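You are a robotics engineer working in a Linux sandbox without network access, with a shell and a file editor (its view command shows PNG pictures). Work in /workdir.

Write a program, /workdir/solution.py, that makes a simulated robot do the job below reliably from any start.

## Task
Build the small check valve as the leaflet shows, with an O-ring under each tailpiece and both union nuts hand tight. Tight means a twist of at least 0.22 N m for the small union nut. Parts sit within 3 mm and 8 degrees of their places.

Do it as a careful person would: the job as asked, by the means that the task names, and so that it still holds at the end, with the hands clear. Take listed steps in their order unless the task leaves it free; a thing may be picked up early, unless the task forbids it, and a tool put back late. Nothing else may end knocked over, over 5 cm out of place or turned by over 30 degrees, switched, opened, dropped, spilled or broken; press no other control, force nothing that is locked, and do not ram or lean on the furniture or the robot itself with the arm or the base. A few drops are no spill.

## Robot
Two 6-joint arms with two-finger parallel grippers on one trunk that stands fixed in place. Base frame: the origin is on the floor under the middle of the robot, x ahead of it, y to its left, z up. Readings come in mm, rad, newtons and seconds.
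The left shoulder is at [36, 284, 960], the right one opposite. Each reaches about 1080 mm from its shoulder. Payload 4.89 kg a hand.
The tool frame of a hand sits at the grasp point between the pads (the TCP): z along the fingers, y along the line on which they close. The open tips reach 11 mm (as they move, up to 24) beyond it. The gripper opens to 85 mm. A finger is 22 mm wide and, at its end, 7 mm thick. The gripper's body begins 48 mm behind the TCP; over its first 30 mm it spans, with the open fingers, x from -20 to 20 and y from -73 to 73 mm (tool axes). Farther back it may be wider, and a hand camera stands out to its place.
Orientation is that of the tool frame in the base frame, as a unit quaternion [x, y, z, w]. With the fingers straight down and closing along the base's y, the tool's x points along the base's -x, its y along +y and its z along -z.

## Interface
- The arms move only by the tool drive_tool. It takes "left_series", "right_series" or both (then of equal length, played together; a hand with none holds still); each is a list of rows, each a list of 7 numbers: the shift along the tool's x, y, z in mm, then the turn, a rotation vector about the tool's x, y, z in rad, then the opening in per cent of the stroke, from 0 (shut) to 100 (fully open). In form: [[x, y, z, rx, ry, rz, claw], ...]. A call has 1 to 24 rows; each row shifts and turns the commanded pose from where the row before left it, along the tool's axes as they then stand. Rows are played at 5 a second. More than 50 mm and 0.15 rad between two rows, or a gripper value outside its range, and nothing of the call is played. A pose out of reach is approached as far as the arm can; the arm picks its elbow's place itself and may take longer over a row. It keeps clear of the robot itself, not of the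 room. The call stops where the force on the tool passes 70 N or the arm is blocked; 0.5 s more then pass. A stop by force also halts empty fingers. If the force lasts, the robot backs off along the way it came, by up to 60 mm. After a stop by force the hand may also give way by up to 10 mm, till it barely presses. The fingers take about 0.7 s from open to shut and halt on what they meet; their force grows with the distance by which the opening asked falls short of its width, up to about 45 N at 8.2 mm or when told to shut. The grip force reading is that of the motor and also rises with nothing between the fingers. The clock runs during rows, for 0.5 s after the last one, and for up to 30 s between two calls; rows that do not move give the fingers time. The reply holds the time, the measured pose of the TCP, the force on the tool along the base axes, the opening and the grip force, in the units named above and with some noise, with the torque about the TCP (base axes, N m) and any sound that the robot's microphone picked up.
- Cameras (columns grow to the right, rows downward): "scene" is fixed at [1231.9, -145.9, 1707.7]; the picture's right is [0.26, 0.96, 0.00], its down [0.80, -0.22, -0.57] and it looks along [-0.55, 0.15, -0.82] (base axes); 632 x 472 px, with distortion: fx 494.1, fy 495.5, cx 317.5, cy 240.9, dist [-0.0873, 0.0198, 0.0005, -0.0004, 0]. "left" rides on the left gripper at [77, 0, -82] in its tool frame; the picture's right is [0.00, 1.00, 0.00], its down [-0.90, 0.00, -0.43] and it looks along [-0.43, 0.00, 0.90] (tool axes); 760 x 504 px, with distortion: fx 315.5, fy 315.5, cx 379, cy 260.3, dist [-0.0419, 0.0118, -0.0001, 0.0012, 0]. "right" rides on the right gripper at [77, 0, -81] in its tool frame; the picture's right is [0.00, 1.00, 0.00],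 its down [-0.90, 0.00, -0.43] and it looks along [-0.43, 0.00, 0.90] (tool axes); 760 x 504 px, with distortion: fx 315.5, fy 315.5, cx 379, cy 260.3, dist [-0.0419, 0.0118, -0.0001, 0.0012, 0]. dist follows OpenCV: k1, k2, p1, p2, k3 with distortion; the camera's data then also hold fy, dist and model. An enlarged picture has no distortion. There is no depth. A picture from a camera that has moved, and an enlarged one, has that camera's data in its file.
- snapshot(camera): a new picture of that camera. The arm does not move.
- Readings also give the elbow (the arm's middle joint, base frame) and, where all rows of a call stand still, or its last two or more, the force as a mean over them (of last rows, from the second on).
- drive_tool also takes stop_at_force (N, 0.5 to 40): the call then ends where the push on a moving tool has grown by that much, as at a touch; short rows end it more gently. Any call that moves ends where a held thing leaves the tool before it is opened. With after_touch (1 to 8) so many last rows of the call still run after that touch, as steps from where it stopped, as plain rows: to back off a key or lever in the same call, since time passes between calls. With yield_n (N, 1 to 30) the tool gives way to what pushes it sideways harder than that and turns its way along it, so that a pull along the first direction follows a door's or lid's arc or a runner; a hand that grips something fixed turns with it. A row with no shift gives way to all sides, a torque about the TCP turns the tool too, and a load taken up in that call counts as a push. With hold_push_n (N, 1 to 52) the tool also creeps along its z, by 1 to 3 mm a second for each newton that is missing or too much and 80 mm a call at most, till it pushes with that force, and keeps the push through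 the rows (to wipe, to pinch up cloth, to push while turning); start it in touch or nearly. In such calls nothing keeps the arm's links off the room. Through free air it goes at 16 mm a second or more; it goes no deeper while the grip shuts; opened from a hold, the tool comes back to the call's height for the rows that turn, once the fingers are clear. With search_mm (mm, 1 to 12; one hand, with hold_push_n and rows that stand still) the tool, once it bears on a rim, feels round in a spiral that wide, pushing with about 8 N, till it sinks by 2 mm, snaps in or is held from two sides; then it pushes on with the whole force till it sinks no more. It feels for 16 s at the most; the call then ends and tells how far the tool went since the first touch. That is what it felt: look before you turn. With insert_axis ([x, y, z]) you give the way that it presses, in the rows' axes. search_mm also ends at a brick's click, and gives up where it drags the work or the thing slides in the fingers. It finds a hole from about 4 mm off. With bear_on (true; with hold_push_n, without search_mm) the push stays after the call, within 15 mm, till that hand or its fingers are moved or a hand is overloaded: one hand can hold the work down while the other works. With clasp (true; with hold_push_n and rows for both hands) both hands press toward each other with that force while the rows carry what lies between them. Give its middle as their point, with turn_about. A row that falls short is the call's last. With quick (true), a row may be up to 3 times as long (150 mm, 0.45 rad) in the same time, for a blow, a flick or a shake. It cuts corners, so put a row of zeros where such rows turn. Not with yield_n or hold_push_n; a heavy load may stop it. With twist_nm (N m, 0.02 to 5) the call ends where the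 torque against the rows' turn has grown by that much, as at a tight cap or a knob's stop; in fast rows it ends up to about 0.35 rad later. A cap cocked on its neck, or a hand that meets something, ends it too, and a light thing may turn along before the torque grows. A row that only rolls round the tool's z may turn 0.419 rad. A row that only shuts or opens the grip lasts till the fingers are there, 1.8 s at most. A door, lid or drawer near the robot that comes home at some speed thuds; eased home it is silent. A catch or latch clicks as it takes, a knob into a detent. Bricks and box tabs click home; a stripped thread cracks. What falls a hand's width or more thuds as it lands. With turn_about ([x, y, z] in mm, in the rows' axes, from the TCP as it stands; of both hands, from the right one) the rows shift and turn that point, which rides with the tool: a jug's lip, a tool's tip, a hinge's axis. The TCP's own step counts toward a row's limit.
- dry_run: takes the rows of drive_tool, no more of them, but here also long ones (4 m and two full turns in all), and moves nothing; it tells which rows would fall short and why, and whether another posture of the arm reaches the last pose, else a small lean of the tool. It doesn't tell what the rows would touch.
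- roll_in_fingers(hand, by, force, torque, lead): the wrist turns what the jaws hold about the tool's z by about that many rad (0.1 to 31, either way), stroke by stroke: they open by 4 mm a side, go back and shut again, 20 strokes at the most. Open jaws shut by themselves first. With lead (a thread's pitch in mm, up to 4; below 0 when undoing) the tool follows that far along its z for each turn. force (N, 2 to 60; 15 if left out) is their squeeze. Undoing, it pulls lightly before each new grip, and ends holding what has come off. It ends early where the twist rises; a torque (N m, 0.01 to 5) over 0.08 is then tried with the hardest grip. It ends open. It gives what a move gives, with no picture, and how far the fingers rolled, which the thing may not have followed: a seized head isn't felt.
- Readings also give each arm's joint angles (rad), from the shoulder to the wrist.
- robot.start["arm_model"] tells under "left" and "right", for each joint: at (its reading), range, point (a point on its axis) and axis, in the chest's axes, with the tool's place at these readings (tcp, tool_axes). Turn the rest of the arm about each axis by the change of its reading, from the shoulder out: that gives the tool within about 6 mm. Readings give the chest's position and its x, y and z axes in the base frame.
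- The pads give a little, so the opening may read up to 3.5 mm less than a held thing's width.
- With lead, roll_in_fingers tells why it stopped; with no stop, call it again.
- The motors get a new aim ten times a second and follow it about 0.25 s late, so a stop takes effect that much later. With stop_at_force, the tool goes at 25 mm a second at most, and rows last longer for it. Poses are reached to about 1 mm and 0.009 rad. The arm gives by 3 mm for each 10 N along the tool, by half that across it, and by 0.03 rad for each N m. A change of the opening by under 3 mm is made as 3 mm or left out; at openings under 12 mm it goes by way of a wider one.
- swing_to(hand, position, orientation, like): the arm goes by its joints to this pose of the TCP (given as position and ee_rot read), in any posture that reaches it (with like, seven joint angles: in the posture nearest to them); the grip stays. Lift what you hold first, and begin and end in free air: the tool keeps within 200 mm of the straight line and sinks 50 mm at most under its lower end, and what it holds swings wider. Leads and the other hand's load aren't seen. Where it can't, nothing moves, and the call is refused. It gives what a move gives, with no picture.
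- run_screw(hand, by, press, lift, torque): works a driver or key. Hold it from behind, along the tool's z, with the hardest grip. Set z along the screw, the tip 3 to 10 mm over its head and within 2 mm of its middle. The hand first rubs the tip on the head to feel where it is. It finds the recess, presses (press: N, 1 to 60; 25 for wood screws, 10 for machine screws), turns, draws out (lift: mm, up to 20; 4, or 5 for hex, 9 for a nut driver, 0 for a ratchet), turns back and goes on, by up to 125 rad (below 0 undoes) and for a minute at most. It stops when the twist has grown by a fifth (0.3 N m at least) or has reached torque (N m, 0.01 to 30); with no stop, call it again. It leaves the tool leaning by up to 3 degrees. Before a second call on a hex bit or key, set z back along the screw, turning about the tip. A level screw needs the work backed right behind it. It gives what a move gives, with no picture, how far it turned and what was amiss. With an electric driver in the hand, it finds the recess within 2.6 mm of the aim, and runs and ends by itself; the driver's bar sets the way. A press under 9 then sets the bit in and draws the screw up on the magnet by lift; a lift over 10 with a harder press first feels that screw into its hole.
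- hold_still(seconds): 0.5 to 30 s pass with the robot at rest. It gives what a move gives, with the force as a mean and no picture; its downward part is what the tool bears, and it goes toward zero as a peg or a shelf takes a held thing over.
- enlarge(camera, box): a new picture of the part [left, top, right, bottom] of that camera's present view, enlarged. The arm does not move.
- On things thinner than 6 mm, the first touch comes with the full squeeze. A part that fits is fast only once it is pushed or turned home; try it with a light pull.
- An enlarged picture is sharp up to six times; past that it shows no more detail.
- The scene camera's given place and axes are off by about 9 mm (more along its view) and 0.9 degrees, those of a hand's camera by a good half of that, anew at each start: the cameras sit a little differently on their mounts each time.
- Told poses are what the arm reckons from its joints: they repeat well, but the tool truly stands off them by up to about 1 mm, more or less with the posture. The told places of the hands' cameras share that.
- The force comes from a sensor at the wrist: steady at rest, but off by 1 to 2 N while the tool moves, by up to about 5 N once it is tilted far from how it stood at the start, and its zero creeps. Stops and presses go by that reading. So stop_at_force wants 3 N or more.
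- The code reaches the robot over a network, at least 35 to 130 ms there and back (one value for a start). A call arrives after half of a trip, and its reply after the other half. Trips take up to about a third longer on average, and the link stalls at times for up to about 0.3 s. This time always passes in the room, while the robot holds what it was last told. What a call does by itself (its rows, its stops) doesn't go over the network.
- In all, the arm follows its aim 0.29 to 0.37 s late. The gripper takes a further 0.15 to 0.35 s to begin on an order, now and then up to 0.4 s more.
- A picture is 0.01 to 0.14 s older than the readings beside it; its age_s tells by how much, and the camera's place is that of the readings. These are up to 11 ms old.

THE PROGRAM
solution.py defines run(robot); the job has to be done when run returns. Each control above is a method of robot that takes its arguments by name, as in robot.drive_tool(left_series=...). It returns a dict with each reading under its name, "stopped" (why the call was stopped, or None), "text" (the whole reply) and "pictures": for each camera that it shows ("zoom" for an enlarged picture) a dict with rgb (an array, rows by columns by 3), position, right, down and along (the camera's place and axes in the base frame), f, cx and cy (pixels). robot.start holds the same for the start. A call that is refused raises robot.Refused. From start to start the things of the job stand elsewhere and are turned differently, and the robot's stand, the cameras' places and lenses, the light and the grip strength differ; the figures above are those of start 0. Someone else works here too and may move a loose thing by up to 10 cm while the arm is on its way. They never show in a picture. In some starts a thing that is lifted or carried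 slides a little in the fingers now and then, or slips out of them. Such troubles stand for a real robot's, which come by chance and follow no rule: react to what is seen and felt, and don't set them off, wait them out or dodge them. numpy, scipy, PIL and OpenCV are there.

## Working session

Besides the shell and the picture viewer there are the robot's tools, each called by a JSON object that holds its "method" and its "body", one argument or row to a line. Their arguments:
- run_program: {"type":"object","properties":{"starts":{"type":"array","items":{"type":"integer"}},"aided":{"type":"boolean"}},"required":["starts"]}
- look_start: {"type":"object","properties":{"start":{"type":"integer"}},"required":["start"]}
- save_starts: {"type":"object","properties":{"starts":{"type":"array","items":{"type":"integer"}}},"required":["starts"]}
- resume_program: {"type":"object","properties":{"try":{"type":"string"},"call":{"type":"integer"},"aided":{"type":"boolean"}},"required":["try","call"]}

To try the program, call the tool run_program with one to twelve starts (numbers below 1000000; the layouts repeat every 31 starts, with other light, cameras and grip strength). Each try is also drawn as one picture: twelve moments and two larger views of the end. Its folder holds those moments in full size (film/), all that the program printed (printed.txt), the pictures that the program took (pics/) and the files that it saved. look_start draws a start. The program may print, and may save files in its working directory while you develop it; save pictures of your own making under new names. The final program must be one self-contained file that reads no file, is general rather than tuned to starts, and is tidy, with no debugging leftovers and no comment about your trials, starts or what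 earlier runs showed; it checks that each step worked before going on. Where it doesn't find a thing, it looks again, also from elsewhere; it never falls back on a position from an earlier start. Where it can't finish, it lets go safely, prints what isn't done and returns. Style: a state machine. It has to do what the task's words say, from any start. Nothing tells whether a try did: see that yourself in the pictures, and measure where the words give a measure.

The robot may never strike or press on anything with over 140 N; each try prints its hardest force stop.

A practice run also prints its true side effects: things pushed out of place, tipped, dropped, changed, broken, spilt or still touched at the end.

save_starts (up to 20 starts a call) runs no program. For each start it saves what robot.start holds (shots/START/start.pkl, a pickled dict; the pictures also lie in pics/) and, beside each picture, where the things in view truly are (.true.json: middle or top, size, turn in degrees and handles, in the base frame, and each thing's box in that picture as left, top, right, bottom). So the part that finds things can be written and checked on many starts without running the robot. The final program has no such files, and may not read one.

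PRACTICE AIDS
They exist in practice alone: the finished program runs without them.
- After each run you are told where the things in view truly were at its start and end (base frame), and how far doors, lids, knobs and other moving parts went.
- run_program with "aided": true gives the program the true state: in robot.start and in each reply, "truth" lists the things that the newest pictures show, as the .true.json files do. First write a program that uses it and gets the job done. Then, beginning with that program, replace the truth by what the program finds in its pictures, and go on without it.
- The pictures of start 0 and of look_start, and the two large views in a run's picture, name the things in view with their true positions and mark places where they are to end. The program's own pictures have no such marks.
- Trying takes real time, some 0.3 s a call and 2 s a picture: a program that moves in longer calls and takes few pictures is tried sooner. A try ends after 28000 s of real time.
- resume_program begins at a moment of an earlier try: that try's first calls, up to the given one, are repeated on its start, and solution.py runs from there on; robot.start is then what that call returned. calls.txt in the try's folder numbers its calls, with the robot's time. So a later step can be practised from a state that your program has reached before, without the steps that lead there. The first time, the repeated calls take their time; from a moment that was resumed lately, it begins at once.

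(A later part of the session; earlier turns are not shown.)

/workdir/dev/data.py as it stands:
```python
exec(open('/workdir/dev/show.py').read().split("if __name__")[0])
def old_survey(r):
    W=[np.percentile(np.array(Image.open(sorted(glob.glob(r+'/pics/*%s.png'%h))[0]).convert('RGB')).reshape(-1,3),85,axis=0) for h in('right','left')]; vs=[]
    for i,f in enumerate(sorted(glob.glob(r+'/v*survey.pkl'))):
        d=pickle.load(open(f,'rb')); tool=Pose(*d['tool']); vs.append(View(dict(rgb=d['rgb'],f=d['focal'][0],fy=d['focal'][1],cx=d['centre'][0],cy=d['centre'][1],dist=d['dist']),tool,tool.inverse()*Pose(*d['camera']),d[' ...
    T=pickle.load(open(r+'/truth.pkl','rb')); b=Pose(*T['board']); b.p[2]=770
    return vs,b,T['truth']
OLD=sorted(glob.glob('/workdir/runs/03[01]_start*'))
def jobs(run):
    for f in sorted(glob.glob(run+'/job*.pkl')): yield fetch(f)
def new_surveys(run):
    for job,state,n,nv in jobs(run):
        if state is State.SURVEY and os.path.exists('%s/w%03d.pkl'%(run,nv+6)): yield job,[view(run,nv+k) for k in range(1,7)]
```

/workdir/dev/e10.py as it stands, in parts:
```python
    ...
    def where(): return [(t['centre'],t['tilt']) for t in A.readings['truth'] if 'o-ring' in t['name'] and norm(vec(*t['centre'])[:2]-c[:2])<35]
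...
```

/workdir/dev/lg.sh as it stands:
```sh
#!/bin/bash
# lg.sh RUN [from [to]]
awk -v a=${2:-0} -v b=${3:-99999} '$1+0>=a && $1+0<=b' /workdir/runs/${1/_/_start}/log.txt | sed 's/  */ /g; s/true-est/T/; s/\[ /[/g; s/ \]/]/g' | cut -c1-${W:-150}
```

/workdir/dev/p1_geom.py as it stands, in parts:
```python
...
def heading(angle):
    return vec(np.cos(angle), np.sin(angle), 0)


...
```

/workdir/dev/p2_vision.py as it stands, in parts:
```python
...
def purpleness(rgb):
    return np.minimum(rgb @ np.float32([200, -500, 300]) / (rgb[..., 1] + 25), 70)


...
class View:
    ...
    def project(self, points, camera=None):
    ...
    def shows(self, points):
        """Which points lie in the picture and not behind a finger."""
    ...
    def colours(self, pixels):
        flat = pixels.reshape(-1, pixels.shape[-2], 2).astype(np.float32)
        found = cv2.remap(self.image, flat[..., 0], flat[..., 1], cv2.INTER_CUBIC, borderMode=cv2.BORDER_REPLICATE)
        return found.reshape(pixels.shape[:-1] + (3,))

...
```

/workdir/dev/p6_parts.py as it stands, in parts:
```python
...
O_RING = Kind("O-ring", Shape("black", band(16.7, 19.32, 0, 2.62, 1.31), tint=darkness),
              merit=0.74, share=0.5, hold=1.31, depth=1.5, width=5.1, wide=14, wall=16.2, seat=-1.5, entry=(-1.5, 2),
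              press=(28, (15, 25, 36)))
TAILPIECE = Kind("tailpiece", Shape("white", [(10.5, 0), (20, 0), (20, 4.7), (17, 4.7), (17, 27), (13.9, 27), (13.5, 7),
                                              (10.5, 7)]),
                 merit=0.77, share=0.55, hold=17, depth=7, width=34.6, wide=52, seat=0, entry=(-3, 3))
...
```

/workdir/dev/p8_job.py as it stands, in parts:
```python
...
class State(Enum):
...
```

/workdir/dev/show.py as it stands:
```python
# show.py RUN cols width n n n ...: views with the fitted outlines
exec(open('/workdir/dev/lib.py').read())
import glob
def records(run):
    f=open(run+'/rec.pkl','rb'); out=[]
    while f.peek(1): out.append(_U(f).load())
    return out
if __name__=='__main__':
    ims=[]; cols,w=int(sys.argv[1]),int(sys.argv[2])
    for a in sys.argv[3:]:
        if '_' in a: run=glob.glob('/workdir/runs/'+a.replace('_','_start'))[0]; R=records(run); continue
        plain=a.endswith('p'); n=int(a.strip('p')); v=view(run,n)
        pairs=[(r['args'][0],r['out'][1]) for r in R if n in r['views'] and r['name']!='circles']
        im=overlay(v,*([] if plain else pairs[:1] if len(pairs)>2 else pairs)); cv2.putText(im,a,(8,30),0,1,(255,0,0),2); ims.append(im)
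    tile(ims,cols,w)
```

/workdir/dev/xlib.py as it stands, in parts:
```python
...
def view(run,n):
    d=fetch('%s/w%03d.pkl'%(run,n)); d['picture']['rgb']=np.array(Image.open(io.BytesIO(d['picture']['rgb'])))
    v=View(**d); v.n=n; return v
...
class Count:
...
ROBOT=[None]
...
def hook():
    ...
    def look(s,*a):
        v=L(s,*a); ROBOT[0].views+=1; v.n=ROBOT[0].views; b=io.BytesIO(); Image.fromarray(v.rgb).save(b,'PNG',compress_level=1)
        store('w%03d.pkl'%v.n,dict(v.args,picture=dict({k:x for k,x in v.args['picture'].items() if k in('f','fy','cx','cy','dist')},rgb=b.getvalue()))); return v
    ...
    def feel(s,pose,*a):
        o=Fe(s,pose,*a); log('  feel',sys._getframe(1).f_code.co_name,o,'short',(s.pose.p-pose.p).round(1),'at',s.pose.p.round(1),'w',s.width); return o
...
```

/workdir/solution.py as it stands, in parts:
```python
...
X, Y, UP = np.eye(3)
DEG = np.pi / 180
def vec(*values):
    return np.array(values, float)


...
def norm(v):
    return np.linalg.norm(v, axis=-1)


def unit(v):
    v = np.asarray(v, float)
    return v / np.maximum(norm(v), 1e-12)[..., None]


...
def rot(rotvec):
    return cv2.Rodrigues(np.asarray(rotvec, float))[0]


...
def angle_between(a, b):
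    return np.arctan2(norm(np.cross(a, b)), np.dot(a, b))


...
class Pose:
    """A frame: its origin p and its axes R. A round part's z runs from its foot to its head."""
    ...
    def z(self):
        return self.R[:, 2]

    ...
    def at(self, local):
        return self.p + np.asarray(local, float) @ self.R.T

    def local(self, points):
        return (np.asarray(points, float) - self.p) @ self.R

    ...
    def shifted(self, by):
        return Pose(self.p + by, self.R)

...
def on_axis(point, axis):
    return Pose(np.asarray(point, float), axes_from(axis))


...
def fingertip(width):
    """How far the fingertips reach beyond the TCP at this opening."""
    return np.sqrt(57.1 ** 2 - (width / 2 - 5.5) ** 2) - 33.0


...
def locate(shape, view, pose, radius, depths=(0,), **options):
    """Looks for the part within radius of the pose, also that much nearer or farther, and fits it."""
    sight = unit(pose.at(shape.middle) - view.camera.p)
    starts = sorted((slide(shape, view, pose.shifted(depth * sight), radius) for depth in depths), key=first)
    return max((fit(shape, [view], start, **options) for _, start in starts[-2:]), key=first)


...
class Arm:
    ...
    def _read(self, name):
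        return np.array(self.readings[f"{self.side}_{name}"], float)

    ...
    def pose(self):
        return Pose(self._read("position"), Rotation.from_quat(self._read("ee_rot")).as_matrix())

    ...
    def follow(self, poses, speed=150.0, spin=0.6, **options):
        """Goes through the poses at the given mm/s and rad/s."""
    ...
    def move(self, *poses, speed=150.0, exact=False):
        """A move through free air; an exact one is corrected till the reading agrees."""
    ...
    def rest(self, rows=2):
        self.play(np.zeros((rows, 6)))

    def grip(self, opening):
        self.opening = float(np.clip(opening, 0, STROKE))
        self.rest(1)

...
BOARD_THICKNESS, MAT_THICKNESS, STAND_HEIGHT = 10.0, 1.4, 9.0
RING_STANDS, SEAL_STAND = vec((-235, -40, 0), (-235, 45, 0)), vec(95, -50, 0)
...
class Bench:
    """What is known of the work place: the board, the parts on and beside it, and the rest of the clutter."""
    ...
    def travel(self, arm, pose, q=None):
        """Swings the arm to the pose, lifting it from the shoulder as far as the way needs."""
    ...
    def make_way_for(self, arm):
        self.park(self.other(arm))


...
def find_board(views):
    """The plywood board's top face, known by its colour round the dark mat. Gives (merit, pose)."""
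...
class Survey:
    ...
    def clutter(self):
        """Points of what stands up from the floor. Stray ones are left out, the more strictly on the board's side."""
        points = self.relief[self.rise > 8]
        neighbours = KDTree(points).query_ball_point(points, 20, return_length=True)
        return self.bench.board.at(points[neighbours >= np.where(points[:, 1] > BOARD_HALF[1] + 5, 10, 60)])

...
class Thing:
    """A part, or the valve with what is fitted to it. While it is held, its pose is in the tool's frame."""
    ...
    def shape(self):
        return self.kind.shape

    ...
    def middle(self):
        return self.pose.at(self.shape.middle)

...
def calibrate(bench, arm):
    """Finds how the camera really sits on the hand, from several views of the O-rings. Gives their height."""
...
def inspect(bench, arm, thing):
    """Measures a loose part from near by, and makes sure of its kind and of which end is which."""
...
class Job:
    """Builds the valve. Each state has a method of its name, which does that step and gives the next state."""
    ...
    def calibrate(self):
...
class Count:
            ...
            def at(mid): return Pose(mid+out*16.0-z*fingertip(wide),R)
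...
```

View /tmp/a.png

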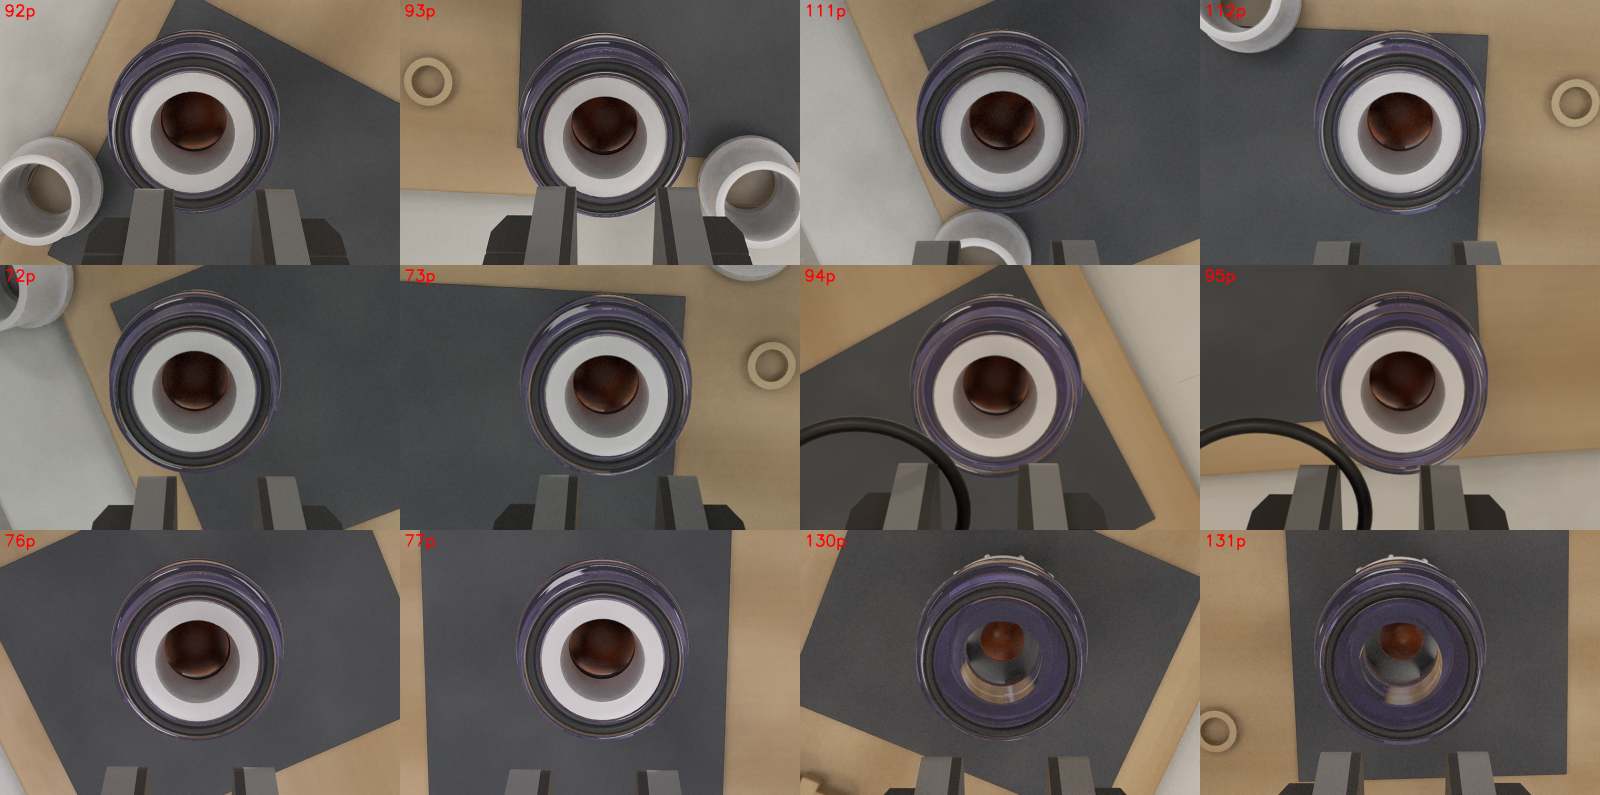

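```bash
cd /workdir; W=170 dev/lg.sh 037_65 358 390; sed -n '/^def purpleness/,/^class View/p' dev/p2_vision.py | head -60; sed -n '/^class View/,/^def slide/p' dev/p2_vision.py
```

```text
358 613s sight O_RING 90 1.00 d(tool) [-0.2 0.1 -1.] [-0.3 1.9] w 5.1 T [-0.1 0.3 -1.3] t2
358 613s == INSERT O-ring
364 623s circles 15.67 [91, 92] 0.95 [721.8 -58.7 876.2] d [0.2 0.7]
366 624s sight O_RING 93 1.00 d(tool) [-0.1 0. 0.2] [0.2 1.9] w 5.1 T [0. 0. -0.7] t0
369 629s feel insert False short [-0.1 0.3 2.2] at [729.3 -45.3 900.1] w 5.1
372 632s == CHECK O-ring
378 641s circles 15.67 [94, 95] 0.95 [720.9 -59.9 876.2] d [-1. -1.1]
378 641s measure O_RING [94, 95] 0.64 [721.7 -59.3 868.8] d [1. 0.7 -5.9] [8.7 8.1] T [25.1 11.1 58.9] t17
378 641s measure O_RING [94, 95] 0.60 [721.7 -59.3 868.8] d [1. 0.7 -13.9] [8.4 8.3] T [25.1 11.1 58.9] t17
378 641s measure O_RING [94, 95] 0.57 [721.7 -59.2 868.7] d [0.9 0.8 -22.] [3.5 6.2] T [25.2 11.1 59.] t17
378 641s == PRESS O-ring
382 650s feel press True short [0.2 -0.1 3.9] at [721.2 -59.9 899.5] w 28.2
387 660s !! stopped in row 1 (right hand): the held thing left the tool; the comma 
389 663s feel press True short [-0.8 0.7 11.6] at [720.9 -59.5 899.5] w 28.2
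390 664s == FETCH tailpiece
def purpleness(rgb):
    return np.minimum(rgb @ np.float32([200, -500, 300]) / (rgb[..., 1] + 25), 70)


CAMERA_AXES = axes_from(vec(-0.43, 0, 0.903), vec(0, 1, 0))
CAMERA_MOUNT = Pose(vec(76.6, 0, -82), CAMERA_AXES)
STROKE = 85.0


def fingertip(width):
    """How far the fingertips reach beyond the TCP at this opening."""
    return np.sqrt(57.1 ** 2 - (width / 2 - 5.5) ** 2) - 33.0


def hand_boxes(width):
    """Lowest and highest corners of boxes round the pads, their backs and links, the palm and the camera."""
    y, z = width / 2, fingertip(width)
    one = np.array([[(-11, y, z - 38), (11, y + 7.5, z)],
                    [(-8, y + 7, z - 40), (8, y + 13.5, z - 6)],
                    [(-19, y, z - 70), (19, y + 35, z - 38)]])
    other = one.copy()
    other[:, :, 1] = -one[:, ::-1, 1]
    return np.r_[one, other, [[(-20, -73, -100), (20, 73, -48)], [(-38, -38, -150), (38, 38, -94)],
                              [(30, -20, -125), (99, 20, -80)], [(-55, -18, -120), (-30, 18, -83)]]]


# ---------------------------------------------------------------- pictures

WHITE_LEVEL = 170


def has_colour(image, colour):
    """Where a white-balanced image shows this colour."""
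    r, g, b = np.moveaxis(image / WHITE_LEVEL, -1, 0)
    tests = {"purple": lambda: (b - g > 0.1 * g + 0.02) & (r > 0.93 * g),
             "orange": lambda: (r > 1.6 * g) & (g > 1.15 * b),
             "white": lambda: (g > 0.42) & (abs(r - b) < 0.2 * g),
             "grey": lambda: (g < 0.62) & (abs(r - b) < 0.13),
             "black": lambda: g < 0.5}
    return tests[colour]()


class View:
class View:
    """A hand camera's picture, with the pose and the opening of that hand."""

    def __init__(self, picture, tool, mount, width, white):
        self.rgb, self.tool, self.width = picture["rgb"], tool, width
        self.camera = tool * mount
        self.focal = vec(picture["f"], picture.get("fy", picture["f"]))
        self.centre = vec(picture["cx"], picture["cy"])
        self.dist = np.array(picture.get("dist", np.zeros(5)), float)
        self.image = cv2.GaussianBlur((self.rgb * (WHITE_LEVEL / white)).astype(np.float32), (0, 0), 0.9)
        self.extent = vec(*self.rgb.shape[1::-1])
        self._orientation = {}

    def project(self, points, camera=None):
        q = (camera or self.camera).local(points)
        x, y = q[..., 0] / q[..., 2], q[..., 1] / q[..., 2]
        k1, k2, p1, p2, k3 = self.dist
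        r = x * x + y * y
        gain = 1 + r * (k1 + r * (k2 + r * k3))
        bent = [x * gain + 2 * p1 * x * y + p2 * (r + 2 * x * x), y * gain + p1 * (r + 2 * y * y) + 2 * p2 * x * y]
        return np.stack(bent, -1) * self.focal + self.centre

    def scale(self, point):
        """Pixels per mm at that point."""
        return self.focal[0] / self.camera.local(point)[2]

    def shows(self, points):
        """Which points lie in the picture and not behind a finger."""
        pixels = self.project(points)
        inside = np.all((pixels > 2) & (pixels < self.extent - 3), -1) & (self.camera.local(points)[..., 2] > 20)
        eye, ends = self.tool.local(self.camera.p), self.tool.local(points)
        for box in hand_boxes(self.width)[:7] + vec(-0.4, 0.4)[:, None]:
            shares = np.sort((box - eye) / (ends - eye + 1e-9)[..., None, :], -2)
            enter, leave = shares[..., 0, :].max(-1), shares[..., 1, :].min(-1)
            inside &= (enter > leave) | (enter > 1)
        return inside

    def colours(self, pixels):
        flat = pixels.reshape(-1, pixels.shape[-2], 2).astype(np.float32)
        found = cv2.remap(self.image, flat[..., 0], flat[..., 1], cv2.INTER_CUBIC, borderMode=cv2.BORDER_REPLICATE)
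        return found.reshape(pixels.shape[:-1] + (3,))

    def outline(self, shape, pose, count=48):
        """The part's edges in this picture: points in the part's frame, their pixels and their normals."""
        edges = shape.edges(pose.local(self.camera.p), count)
        shown = self.shows(pose.at(edges[0]))
        points, ways, outs = (each[shown] for each in edges)
        pixels = self.project(pose.at(points))
        along, outward = (self.project(pose.at(points + 0.05 * each)) - pixels for each in (ways, outs))
        normals = unit(along)[:, ::-1] * (-1, 1)
        return points, pixels, normals * np.where((normals * outward).sum(1) < 0, -1, 1)[:, None]

    def nearest_edges(self, pixels, normals, reach, tint):
        """Offset and strength of the best edge along each normal."""
        steps = np.arange(-np.ceil(reach) - 1, np.ceil(reach) + 1.01, 0.5)
        line = pixels[:, None] + steps[:, None] * normals[:, None]
        along = (normals[:, ::-1] * (-1, 1))[:, None]
        profile = sum(self.colours(line + k * along) for k in (-3, -1.5, 0, 1.5, 3)) / 5
        change = 2 * np.gradient(tint(profile) if tint else profile, axis=1)
        slope = np.maximum(-change, 0) if tint else norm(change)
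        peak = (slope[:, 1:-1] >= slope[:, :-2]) & (slope[:, 1:-1] >= slope[:, 2:])
        merit = peak * np.sqrt(slope[:, 1:-1]) * np.exp(-(steps[1:-1] / reach) ** 2)
        best = 1 + merit.argmax(1)
        a, b, c = (slope[np.arange(len(pixels)), best + k] for k in (-1, 0, 1))
        return steps[best] + 0.25 * np.clip((a - c) / np.minimum(a - 2 * b + c, -1e-6), -1, 1), b * peak.any(1)

    def orientation(self, shrink, tint):
        """Edge directions in the shrunk picture, as long as the edge is clear; doubled angles without a tint."""
        if (shrink, tint) not in self._orientation:
            small = cv2.resize(self.image, None, fx=1 / shrink, fy=1 / shrink, interpolation=cv2.INTER_AREA)
            gx, gy = (cv2.Sobel(tint(small) if tint else small, -1, *order) / 8 for order in ((1, 0), (0, 1)))
            if tint:
                ways = -np.dstack([gx, gy])
            else:
                ways = np.dstack([(gx * gx - gy * gy).sum(2), 2 * (gx * gy).sum(2)])
            ways /= norm(ways)[..., None] + (6 if tint else 12)
            self._orientation[shrink, tint] = cv2.GaussianBlur(ways, (0, 0), 0.7)
        return self._orientation[shrink, tint]

    def creases(self):
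        """Doubled edge angles, weighted by how far each edge stands out from its surroundings."""
        gx, gy = (cv2.Sobel(self.image, -1, *order) / 8 for order in ((1, 0), (0, 1)))
        doubled = np.dstack([(gx * gx - gy * gy).sum(2), 2 * (gx * gy).sum(2)])
        strength = np.sqrt(norm(doubled))
        return (unit(doubled) * (strength / (cv2.GaussianBlur(strength, (0, 0), 3) + 1))[..., None]).astype(np.float32)


def slide(shape, view, pose, radius, grain=0.5):
```

```bash
cd /workdir; cat > /tmp/t.py <<'E'
exec(open('/workdir/dev/data.py').read())
for r in sorted(glob.glob('/workdir/runs/03[567]_start*')):
    J=list(jobs(r)); out=[]
    try: R=records(r)
    except Exception: continue
    for (job,state,n,nv) in J:
        if not job.todo: continue
        k=job.todo[0]
        if (state in (State.INSERT,State.CHECK) and k is O_RING) or (state is State.INSERT and k is TAILPIECE):
            rec=[x for x in R if x['name']=='circles' and x['views']==[nv+1,nv+2]]
            if not rec: continue
            mouth=rec[0]['out'][1]; vals=[]
            for v in (view(r,nv+1),view(r,nv+2)):
                P=np.array([[mouth.p+rad*heading(a) for rad in (17.5,18,18.5)] for a in np.arange(48)*np.pi/24])
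                ok=v.shows(P).all(1); c=v.colours(v.project(P)).mean(1); vals.append(np.where(ok,purpleness(c),np.nan))
            x=np.concatenate(vals); x=x[~np.isnan(x)]
            out.append('%s%s %s'%(state.name[0],k.name[0],np.percentile(x,(10,50,90)).round().astype(int)))
    print(r[-10:],' '.join(out))
E
python3 /tmp/t.py 2>&1 | sed 's/  */ /g; s/\[ /[/g'
```

```text
035_start4 It [2 5 7] IO [68 70 70] CO [3 5 7] It [2 4 6]
36_start37 
36_start41 
36_start44 IO [70 70 70] CO [2 5 6] It [2 5 7] IO [66 70 70] CO [1 3 4] It [1 3 6]
36_start63 
37_start62 IO [62 70 70] CO [5 9 15] It [4 8 12]
37_start65 IO [32 70 70] CO [70 70 70] It [35 70 70]
37_start67 IO [70 70 70] CO [2 8 27] IO [1 7 23] CO [0 6 11] CO [1 5 11] CO [-1 5 12]
37_start68 IO [51 70 70] CO [-3 2 11] It [-4 1 7] IO [70 70 70] CO [2 6 12] It [1 6 11]
37_start69 IO [51 70 70] CO [-1 7 28]
37_start70 IO [38 70 70] CO [4 7 25] It [4 6 10]
37_start71 IO [70 70 70] CO [2 8 28] It [2 6 11] IO [70 70 70] CO [5 7 9] It [5 7 10]
37_start72 IO [21 70 70] CO [2 5 13] It [2 6 12]
37_start73 
37_start74 
37_start77 
37_start94 
```

```bash
cd /workdir; cat > dev/x_ring.py <<'E'

def run(robot):
    hook(); ROBOT[0]=r=Count(robot)
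    job=Job(r); merit,board=find_board([a.look() for a in job.arms]); bench=Bench(board,job.arms); arm=job.arms[1]
    bench.make_way_for(arm); h=calibrate(bench,arm); bench.board=bench.board.shifted(UP*(h-STAND_HEIGHT-bench.board.p[2]))
    bench.clutter=bench.clutter[:1]
    stands=bench.board.at(RING_STANDS+STAND_HEIGHT*UP); out=-bench.board.R[:,0]; along=bench.board.R[:,1]
    def T(p): return [(np.round(vec(*t['centre'])-p).tolist(),t['tilt']) for t in r.truth if t['name']=='thin o-ring' and norm(vec(*t['centre'])-p)<45]
    def grasp(mid,deg):
        a=deg*DEG; y=out*np.cos(a)-UP*np.sin(a); z=-UP*np.cos(a)-out*np.sin(a); R=np.column_stack([np.cross(y,z),y,z])
        if R[:,0]@heading(arm.yaw)>0: R=R@rot(UP*np.pi)
        return Pose(mid+out*16.0-z*fingertip(12),R)
    variants=[(0,6,0),(0,0,0),(3,6,0),(-3,6,0),(0,15,0),(0,6,3),(0,0,3)]
    for i,stand in enumerate(stands):
        ring=Thing(O_RING,on_axis(stand,UP)); arm.grip(12); inspect(bench,arm,ring)
        tool=grasp(ring.middle,12); bench.travel(arm,tool.shifted(-22*tool.z)); arm.move(tool.shifted(-5*tool.z),speed=40,exact=True)
        arm.feel(tool.shifted(2.6*tool.z),4,3); arm.grip(0); arm.follow([arm.pose.shifted(20*UP)],40)
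        arm.follow([arm.pose.shifted(out*85)],80); arm.feel(arm.pose.shifted(-50*UP),10,3); arm.grip(12); arm.follow([arm.pose.shifted(-22*tool.z)],40)
        ring.pose=ring.pose.shifted(out*85-19*UP); inspect(bench,arm,ring); home=ring.middle.copy(); print('floor',home.round(1),T(home))
        for deg,push,shut in (variants if i==0 else variants[::-1]):
            try:
                tool=grasp(ring.middle,deg); z=tool.z
                bench.travel(arm,tool.shifted(-22*z)); arm.rest(1)
                share,seen=locate(O_RING.shape,arm.look(ring.middle,40),ring.pose,15,firmness=(1,10))
                if share<.6 or angle_between(seen.z,UP)>.12: print('lost',share,T(home)); break
                ring.pose=on_axis(np.r_[seen.p[:2],ring.pose.p[2]],UP); tool=grasp(ring.middle,deg)
                arm.move(tool.shifted(-5*z),speed=40,exact=True)
                hit=arm.feel(tool.shifted(7*z),4,3); d=(arm.pose.p-tool.p)@z
                if push:
                    arm.push(push,4); d2=(arm.pose.p-tool.p)@z; arm.opening=shut; arm.push(push,7); arm.aim=arm.pose
                else: d2=d; arm.grip(shut)
                w,g=arm.width,arm._read('grasp_force'); F=arm._read('force')
                arm.follow([arm.pose.shifted(20*UP)],40); arm.rest(5)
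                guess=ring.pose.shifted(arm.pose.p-tool.p-1.3*UP); share,seen=locate(O_RING.shape,arm.look(guess.p,30),guess,7)
                wall=arm.pose.local(seen.at(O_RING.shape.middle)+18*unit(out-seen.z*(seen.z@out)))
                print(i,(deg,push,shut),'d %.1f %.1f Fz %.0f'%(d,d2,F[2]),'w %.1f g %.0f'%(w,g),'-> w %.1f'%arm.width,'share %.2f'%share,'wall %.1f'%(fingertip(5)-wall[2]),T(home))
                if arm.width>3.9 and share>.6: arm.feel(arm.pose.shifted(-24*UP),8,3)
                arm.grip(12); arm.follow([arm.pose.shifted(-22*z)],40)
            except Setback as e: print('setback',e)
E
cat dev/p[0-9]_*.py dev/xlib.py dev/x_ring.py > solution.py; python3 -c "exec(open('solution.py').read())"
```

```text
(no output)
```

{"method": "run_program", "body": {
  "starts": [94,73,74],
  "aided": true
}}

```text
start 94: the program ran to its end; ended at 347 s after 241 calls; force stops 0; side effects: none; picture: runs/039_start94/film.png
truly, at the start (base frame, mm): clear valve body middle [770.0, 147.0, 784.0], turned 174.0 degrees; grey ball cage middle [825.0, -27.0, 795.0], turned 35.0 degrees; orange check ball middle [749.0, -19.0, 783.0], turned 69.0 degrees; thick seat seal middle [845.0, -110.0, 781.0], turned 0.0 degrees; small tailpiece middle [711.0, -147.0, 784.0], turned 51.0 degrees; small tailpiece middle [599.0, -82.0, 783.0], turned -73.0 degrees; white seat carrier middle [696.0, -29.0, 785.0], turned 76.0 degrees; thin o-ring middle [515.0, -15.0, 780.0], turned 0.0 degrees; small union nut middle [905.0, -8.0, 782.0], turned 109.0 degrees; thin o-ring middle [515.0, -100.0, 780.0], turned 0.0 degrees; small union nut middle [1031.0, -145.0, 779.0], turned 141.0 degrees; inlet union nut middle [545.0, 198.0, 791.0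], turned -114.0 degrees; inlet tailpiece middle [528.0, 206.0, 791.0], turned 66.0 degrees; clear check valve middle [600.0, 174.0, 791.0], turned 66.0 degrees; outlet union nut middle [656.0, 149.0, 791.0], turned 66.0 degrees; outlet tailpiece middle [673.0, 141.0, 791.0], turned -114.0 degrees
truly, at the end (base frame, mm): clear valve body middle [770.0, 147.0, 784.0], turned 174.0 degrees; grey ball cage middle [825.0, -27.0, 795.0], turned 35.0 degrees; orange check ball middle [749.0, -19.0, 783.0], turned 69.0 degrees; thick seat seal middle [845.0, -110.0, 781.0], turned 0.0 degrees; small tailpiece middle [711.0, -147.0, 784.0], turned 51.0 degrees; small tailpiece middle [599.0, -82.0, 783.0], turned -73.0 degrees; white seat carrier middle [696.0, -29.0, 785.0], turned 76.0 degrees; thin o-ring middle [437.0, -14.0, 761.0], turned 2.0 degrees; small union nut middle [905.0, -8.0, 782.0], turned 109.0 degrees; thin o-ring middle [437.0, -88.0, 761.0], turned 39.0 degrees; small union nut middle [1031.0, -145.0, 779.0], turned 141.0 degrees; inlet tailpiece middle [528.0, 206.0, 791.0], turned 66.0 degrees; inlet union nut middle [545.0, 198.0, 791.0], turned -114.0 degrees; clear check valve middle [600.0, 174.0, 791.0], turned 66.0 degrees; outlet union nut middle [656.0, 149.0, 791.0], turned 66.0 degrees; outlet tailpiece middle [673.0, 141.0, 791.0], turned -114.0 degrees
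floor [431.2 -99.  761.7] [([-0.0, 0.0, -1.0], 0)]
0 (0, 6, 0) d 0.9 0.9 Fz 7 w 5.1 g 32 -> w 0.0 share 0.06 wall -2.1 [([1.0, 11.0, -1.0], 0)]
0 (0, 0, 0) d 0.7 0.7 Fz 6 w 0.0 g 25 -> w 0.0 share 0.63 wall -8.8 [([1.0, 10.0, -1.0], 0)]
0 (3, 6, 0) d 0.4 0.4 Fz 5 w 0.0 g 24 -> w 0.0 share 0.71 wall -6.7 [([3.0, 12.0, -1.0], 0)]
0 (-3, 6, 0) d 0.3 0.4 Fz 7 w 0.0 g 25 -> w 0.0 share 0.74 wall -6.8 [([4.0, 11.0, -1.0], 0)]
0 (0, 15, 0) d 0.9 1.0 Fz 16 w 5.8 g 12 -> w 4.5 share 1.00 wall -0.3 [([4.0, 11.0, 12.0], 2)]
0 (0, 6, 3) d 0.6 0.7 Fz 6 w 4.8 g 12 -> w 4.8 share 1.00 wall -0.3 [([5.0, 11.0, 17.0], 0)]
0 (0, 0, 3) d 0.8 0.8 Fz 5 w 0.6 g 0 -> w 1.9 share 0.59 wall -6.7 [([6.0, 11.0, -1.0], 0)]
floor [430.  -14.8 761.6] [([-0.0, -0.0, -1.0], 0)]
1 (0, 0, 3) d 0.8 0.8 Fz 2 w 5.1 g 12 -> w 5.1 share 1.00 wall -0.3 [([-0.0, -0.0, 19.0], 1)]
1 (0, 6, 3) d 0.6 0.6 Fz 6 w 6.1 g 12 -> w 5.1 share 1.00 wall -0.3 [([-0.0, -0.0, 16.0], 2)]
1 (0, 15, 0) d 0.5 0.7 Fz 14 w 6.1 g 25 -> w 5.1 share 0.99 wall -0.4 [([1.0, -0.0, 13.0], 2)]
1 (-3, 6, 0) d 0.0 0.1 Fz 6 w 5.1 g 32 -> w 0.0 share 0.90 wall -9.9 [([2.0, 1.0, -1.0], 0)]
1 (3, 6, 0) d -0.1 -0.0 Fz 6 w 0.0 g 28 -> w 0.0 share 0.60 wall -4.8 [([6.0, 1.0, -1.0], 0)]
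1 (0, 0, 0) d 0.6 0.6 Fz 2 w 4.8 g 32 -> w 0.0 share 0.75 wall -8.9 [([6.0, 1.0, -1.0], 0)]
1 (0, 6, 0) d 0.3 0.4 Fz 6 w 6.1 g 14 -> w 6.1 share 1.00 wall 0.2 [([7.0, 1.0, 16.0], 1)]

start 73: the program ran to its end; ended at 344 s after 226 calls; force stops 3, the hardest at 70 N; side effects: none; picture: runs/039_start73/film.png
truly, at the start (base frame, mm): clear valve body middle [705.0, 89.0, 823.0], turned -27.0 degrees; grey ball cage middle [792.0, 54.0, 795.0], turned -143.0 degrees; orange check ball middle [612.0, 151.0, 771.0], turned -121.0 degrees; thick seat seal middle [795.0, -10.0, 781.0], turned 0.0 degrees; small tailpiece middle [549.0, 104.0, 783.0], turned 137.0 degrees; small tailpiece middle [689.0, -47.0, 784.0], turned -35.0 degrees; white seat carrier middle [582.0, 41.0, 783.0], turned -93.0 degrees; thin o-ring middle [465.0, 85.0, 780.0], turned 0.0 degrees; small union nut middle [870.0, 85.0, 782.0], turned 0.0 degrees; thin o-ring middle [465.0, 0.0, 780.0], turned 0.0 degrees; small union nut middle [969.0, -18.0, 782.0], turned -41.0 degrees; clear check valve middle [550.0, 274.0, 791.0], turned 66.0 degrees; inlet union nut middle [495.0, 298.0, 791.0], turned -114.0 degrees; outlet union nut middle [606.0, 249.0, 791.0], turned 66.0 degrees; inlet tailpiece middle [478.0, 306.0, 791.0], turned 66.0 degrees; outlet tailpiece middle [623.0, 241.0, 791.0], turned -114.0 degrees
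truly, at the end (base frame, mm): clear valve body middle [705.0, 89.0, 823.0], turned -27.0 degrees; grey ball cage middle [792.0, 54.0, 795.0], turned -143.0 degrees; orange check ball middle [612.0, 151.0, 771.0], turned -121.0 degrees; thick seat seal middle [795.0, -10.0, 781.0], turned 0.0 degrees; small tailpiece middle [549.0, 104.0, 783.0], turned 137.0 degrees; small tailpiece middle [689.0, -47.0, 784.0], turned -35.0 degrees; white seat carrier middle [582.0, 41.0, 783.0], turned -94.0 degrees; thin o-ring middle [392.0, 89.0, 761.0], turned 13.0 degrees; small union nut middle [870.0, 85.0, 782.0], turned 0.0 degrees; thin o-ring middle [386.0, 0.0, 761.0], turned 20.0 degrees; small union nut middle [969.0, -18.0, 782.0], turned -42.0 degrees; inlet tailpiece middle [478.0, 306.0, 791.0], turned 66.0 degrees; inlet union nut middle [495.0, 298.0, 791.0], turned -114.0 degrees; clear check valve middle [550.0, 274.0, 791.0], turned 66.0 degrees; outlet union nut middle [606.0, 249.0, 791.0], turned 66.0 degrees; outlet tailpiece middle [623.0, 241.0, 791.0], turned -114.0 degrees
floor [380.8   0.3 761.2] [([0.0, -0.0, -0.0], 0)]
0 (0, 6, 0) d 1.0 1.1 Fz 6 w 5.5 g 20 -> w 5.3 share 1.00 wall 0.5 [([0.0, -0.0, 19.0], 1)]
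0 (0, 0, 0) d 1.0 1.0 Fz 2 w 4.8 g 51 -> w 0.0 share 0.66 wall -4.8 [([1.0, 1.0, -0.0], 0)]
0 (3, 6, 0) d 0.4 0.4 Fz 0 w 0.0 g 43 -> w 0.0 share 0.66 wall -3.9 [([5.0, 1.0, -0.0], 0)]
0 (-3, 6, 0) d 0.6 0.6 Fz 6 w 0.0 g 44 -> w 0.0 share 0.79 wall -8.8 [([5.0, 2.0, -0.0], 0)]
0 (0, 15, 0) d 1.0 1.0 Fz 16 w 5.3 g 50 -> w 5.3 share 1.00 wall 1.2 [([6.0, 2.0, 15.0], 0)]
lost 0.38059145 [([8.0, 1.0, 23.0], 2)]
floor [380.4  86.4 761.2] [([-0.0, -0.0, -0.0], 0)]
1 (0, 0, 3) d 0.9 0.9 Fz 3 w 0.9 g 0 -> w 2.0 share 0.62 wall -1.4 [([1.0, 1.0, -0.0], 0)]
1 (0, 6, 3) d 0.6 0.7 Fz 6 w 4.8 g 51 -> w 4.8 share 0.98 wall 0.6 [([1.0, 1.0, 18.0], 1)]
1 (0, 15, 0) d 0.9 0.9 Fz 14 w 5.3 g 19 -> w 4.8 share 1.00 wall 1.0 [([1.0, 2.0, 13.0], 3)]
1 (-3, 6, 0) d 0.2 0.3 Fz 1 w 0.0 g 44 -> w 0.0 share 0.62 wall -1.8 [([2.0, 3.0, -0.0], 0)]
1 (3, 6, 0) d 0.3 0.4 Fz 5 w 4.4 g 50 -> w 4.4 share 1.00 wall 0.6 [([2.0, 3.0, 18.0], 1)]
1 (0, 0, 0) d 0.9 0.9 Fz 1 w 4.4 g 50 -> w 4.4 share 1.00 wall 0.7 [([4.0, 3.0, 20.0], 0)]
1 (0, 6, 0) d 1.0 1.1 Fz 6 w 4.4 g 50 -> w 4.4 share 1.00 wall 0.7 [([8.0, 3.0, 18.0], 0)]

start 74: the program ran to its end; ended at 360 s after 243 calls; force stops 1, the hardest at 70 N; side effects: none; picture: runs/039_start74/film.png
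truly, at the start (base frame, mm): clear valve body middle [724.0, -42.0, 823.0], turned -27.0 degrees; grey ball cage middle [799.0, -97.0, 796.0], turned -13.0 degrees; orange check ball middle [656.0, -111.0, 781.0], turned -33.0 degrees; thick seat seal middle [845.0, -160.0, 781.0], turned 0.0 degrees; small tailpiece middle [598.0, -23.0, 783.0], turned 0.0 degrees; small tailpiece middle [598.0, -217.0, 780.0], turned 58.0 degrees; white seat carrier middle [736.0, -137.0, 785.0], turned -165.0 degrees; thin o-ring middle [515.0, -65.0, 780.0], turned 0.0 degrees; small union nut middle [903.0, -148.0, 782.0], turned -100.0 degrees; thin o-ring middle [515.0, -150.0, 780.0], turned 0.0 degrees; small union nut middle [939.0, -62.0, 782.0], turned -69.0 degrees; inlet tailpiece middle [528.0, 156.0, 791.0], turned 66.0 degrees; inlet union nut middle [545.0, 148.0, 791.0], turned -114.0 degrees; clear check valve middle [600.0, 124.0, 791.0], turned 66.0 degrees; valve leaflet middle [572.0, 373.0, 893.0], turned 1.0 degrees; outlet union nut middle [656.0, 99.0, 791.0], turned 66.0 degrees
truly, at the end (base frame, mm): clear valve body middle [724.0, -42.0, 823.0], turned -27.0 degrees; grey ball cage middle [799.0, -97.0, 796.0], turned -13.0 degrees; orange check ball middle [656.0, -111.0, 781.0], turned -33.0 degrees; thick seat seal middle [845.0, -160.0, 781.0], turned 0.0 degrees; small tailpiece middle [598.0, -23.0, 783.0], turned 0.0 degrees; small tailpiece middle [598.0, -217.0, 780.0], turned 58.0 degrees; white seat carrier middle [736.0, -137.0, 785.0], turned -165.0 degrees; thin o-ring middle [433.0, -65.0, 761.0], turned 2.0 degrees; small union nut middle [903.0, -148.0, 782.0], turned -100.0 degrees; thin o-ring middle [432.0, -150.0,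 761.0], turned 4.0 degrees; small union nut middle [939.0, -62.0, 782.0], turned -69.0 degrees; inlet tailpiece middle [528.0, 156.0, 791.0], turned 66.0 degrees; inlet union nut middle [545.0, 148.0, 791.0], turned -114.0 degrees; clear check valve middle [600.0, 124.0, 791.0], turned 66.0 degrees; outlet union nut middle [656.0, 99.0, 791.0], turned 66.0 degrees; outlet tailpiece middle [673.0, 91.0, 791.0], turned -114.0 degrees
floor [ 430.5 -150.8  762.2] [([-0.0, 1.0, -1.0], 0)]
0 (0, 6, 0) d 2.0 2.0 Fz 6 w 5.9 g 16 -> w 5.9 share 1.00 wall 1.8 [([-0.0, 1.0, 17.0], 1)]
0 (0, 0, 0) d 1.9 1.9 Fz 2 w 5.3 g 38 -> w 0.0 share 0.70 wall -6.9 [([-1.0, 1.0, -1.0], 0)]
0 (3, 6, 0) d 1.4 1.4 Fz 3 w 0.0 g 30 -> w 0.0 share 0.97 wall -10.4 [([-0.0, 1.0, -1.0], 0)]
0 (-3, 6, 0) d 1.2 1.2 Fz 5 w 0.0 g 31 -> w 0.0 share 1.00 wall -11.3 [([1.0, 1.0, -1.0], 0)]
0 (0, 15, 0) d 1.8 1.8 Fz 14 w 5.9 g 16 -> w 5.9 share 1.00 wall 1.7 [([1.0, 1.0, 14.0], 1)]
0 (0, 6, 3) d 1.7 1.8 Fz 6 w 5.3 g 38 -> w 5.0 share 0.98 wall 1.2 [([1.0, 2.0, 17.0], 1)]
0 (0, 0, 3) d 2.0 2.0 Fz 6 w 0.0 g 31 -> w 2.0 share 0.65 wall -4.9 [([2.0, 1.0, -1.0], 0)]
floor [431.2 -65.7 762.1] [([-0.0, 1.0, -1.0], 0)]
1 (0, 0, 3) d 1.6 1.6 Fz 1 w 5.3 g 38 -> w 3.6 share 0.61 wall -6.7 [([-0.0, 1.0, -1.0], 0)]
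1 (0, 6, 3) d 1.8 1.9 Fz 5 w 5.9 g 18 -> w 5.9 share 1.00 wall 1.7 [([-0.0, 1.0, 17.0], 1)]
1 (0, 15, 0) d 1.9 1.9 Fz 16 w 5.9 g 27 -> w 5.3 share 1.00 wall 1.2 [([1.0, 1.0, 13.0], 1)]
1 (-3, 6, 0) d 1.3 1.4 Fz 7 w 0.0 g 31 -> w 0.0 share 1.00 wall -11.5 [([2.0, 1.0, -1.0], 0)]
1 (3, 6, 0) d 1.3 1.4 Fz 6 w 0.0 g 31 -> w 0.0 share 0.95 wall -7.9 [([2.0, 1.0, -1.0], 0)]
1 (0, 0, 0) d 1.8 1.8 Fz 2 w 5.3 g 38 -> w 0.0 share 0.71 wall -8.5 [([3.0, 1.0, -1.0], 0)]
1 (0, 6, 0) d 1.7 1.8 Fz 6 w 5.3 g 38 -> w 5.3 share 1.00 wall 1.3 [([3.0, 1.0, 16.0], 1)]
```

```bash
cd /workdir; for s in 73 74; do grep -B3 -A2 '!!.*force on the tool' runs/039_start$s/log.txt | sed 's/  */ /g' | cut -c1-160; echo; done; grep -n "lost" -B8 runs/039_start73/log.txt | sed 's/  */ /g' | cut -c1-160; ls runs/039_start73/w*.pkl | tail -1
```

```text
61 106s feel run True short [-0.4 0.2 6. ] at [365.1 0.3 784.3] w 12.1
63 108s !! stopped in row 3 (right hand): the held thing left the tool; the comma 
72 119s feel run True short [-0.4 0.2 6.6] at [364.9 1.2 784.9] w 12.1
74 122s !! stopped in row 3 (right hand): the force on the tool passed its limit 
84 134s feel run True short [0.4 0.2 6.4] at [371.4 1.6 784.7] w 12.1
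86 137s !! stopped in row 1 (right hand): the force on the tool passed its limit 
87 138s !! stopped in row 3 (right hand): the held thing left the tool; the comma 
96 149s feel run True short [ 0.1 -0.1 6. ] at [370.5 1.8 784.3] w 12.1
--
124 194s feel run True short [ 0. -0.1 14.4] at [359.8 86.2 785.2] w 6.4
132 206s measure O_RING [26, 27] 0.83 [380.4 86.4 759.9] d [ 1.2 1.1 -0.2] [0.2 0.4] true-est [-0.4 -0.4 -0.2] t0
137 216s feel run True short [0. 0.5 6.1] at [364.3 86.8 784.4] w 12.1
138 217s !! stopped in row 1 (right hand): the force on the tool passed its limit 
152 233s feel run True short [0.6 0.3 6.4] at [365.3 87.5 784.7] w 12.1
158 244s feel run True short [0.4 0.4 6.9] at [365.4 87.6 785.1] w 4.4

65 108s feel run True short [-0.2 0.6 5.1] at [ 413.7 -150. 784.4] w 11.9
67 111s !! stopped in row 3 (right hand): the held thing left the tool; the comma 
80 125s feel run True short [-0.7 0.3 5.5] at [ 412. -150.4 784.8] w 11.9
82 128s !! stopped in row 1 (right hand): the force on the tool passed its limit 
83 129s !! stopped in row 3 (right hand): the held thing left the tool; the comma 
92 139s feel run True short [0.6 0.2 5.7] at [ 415.9 -150.1 785. ] w 11.9

runs/039_start73/w041.pkl
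```

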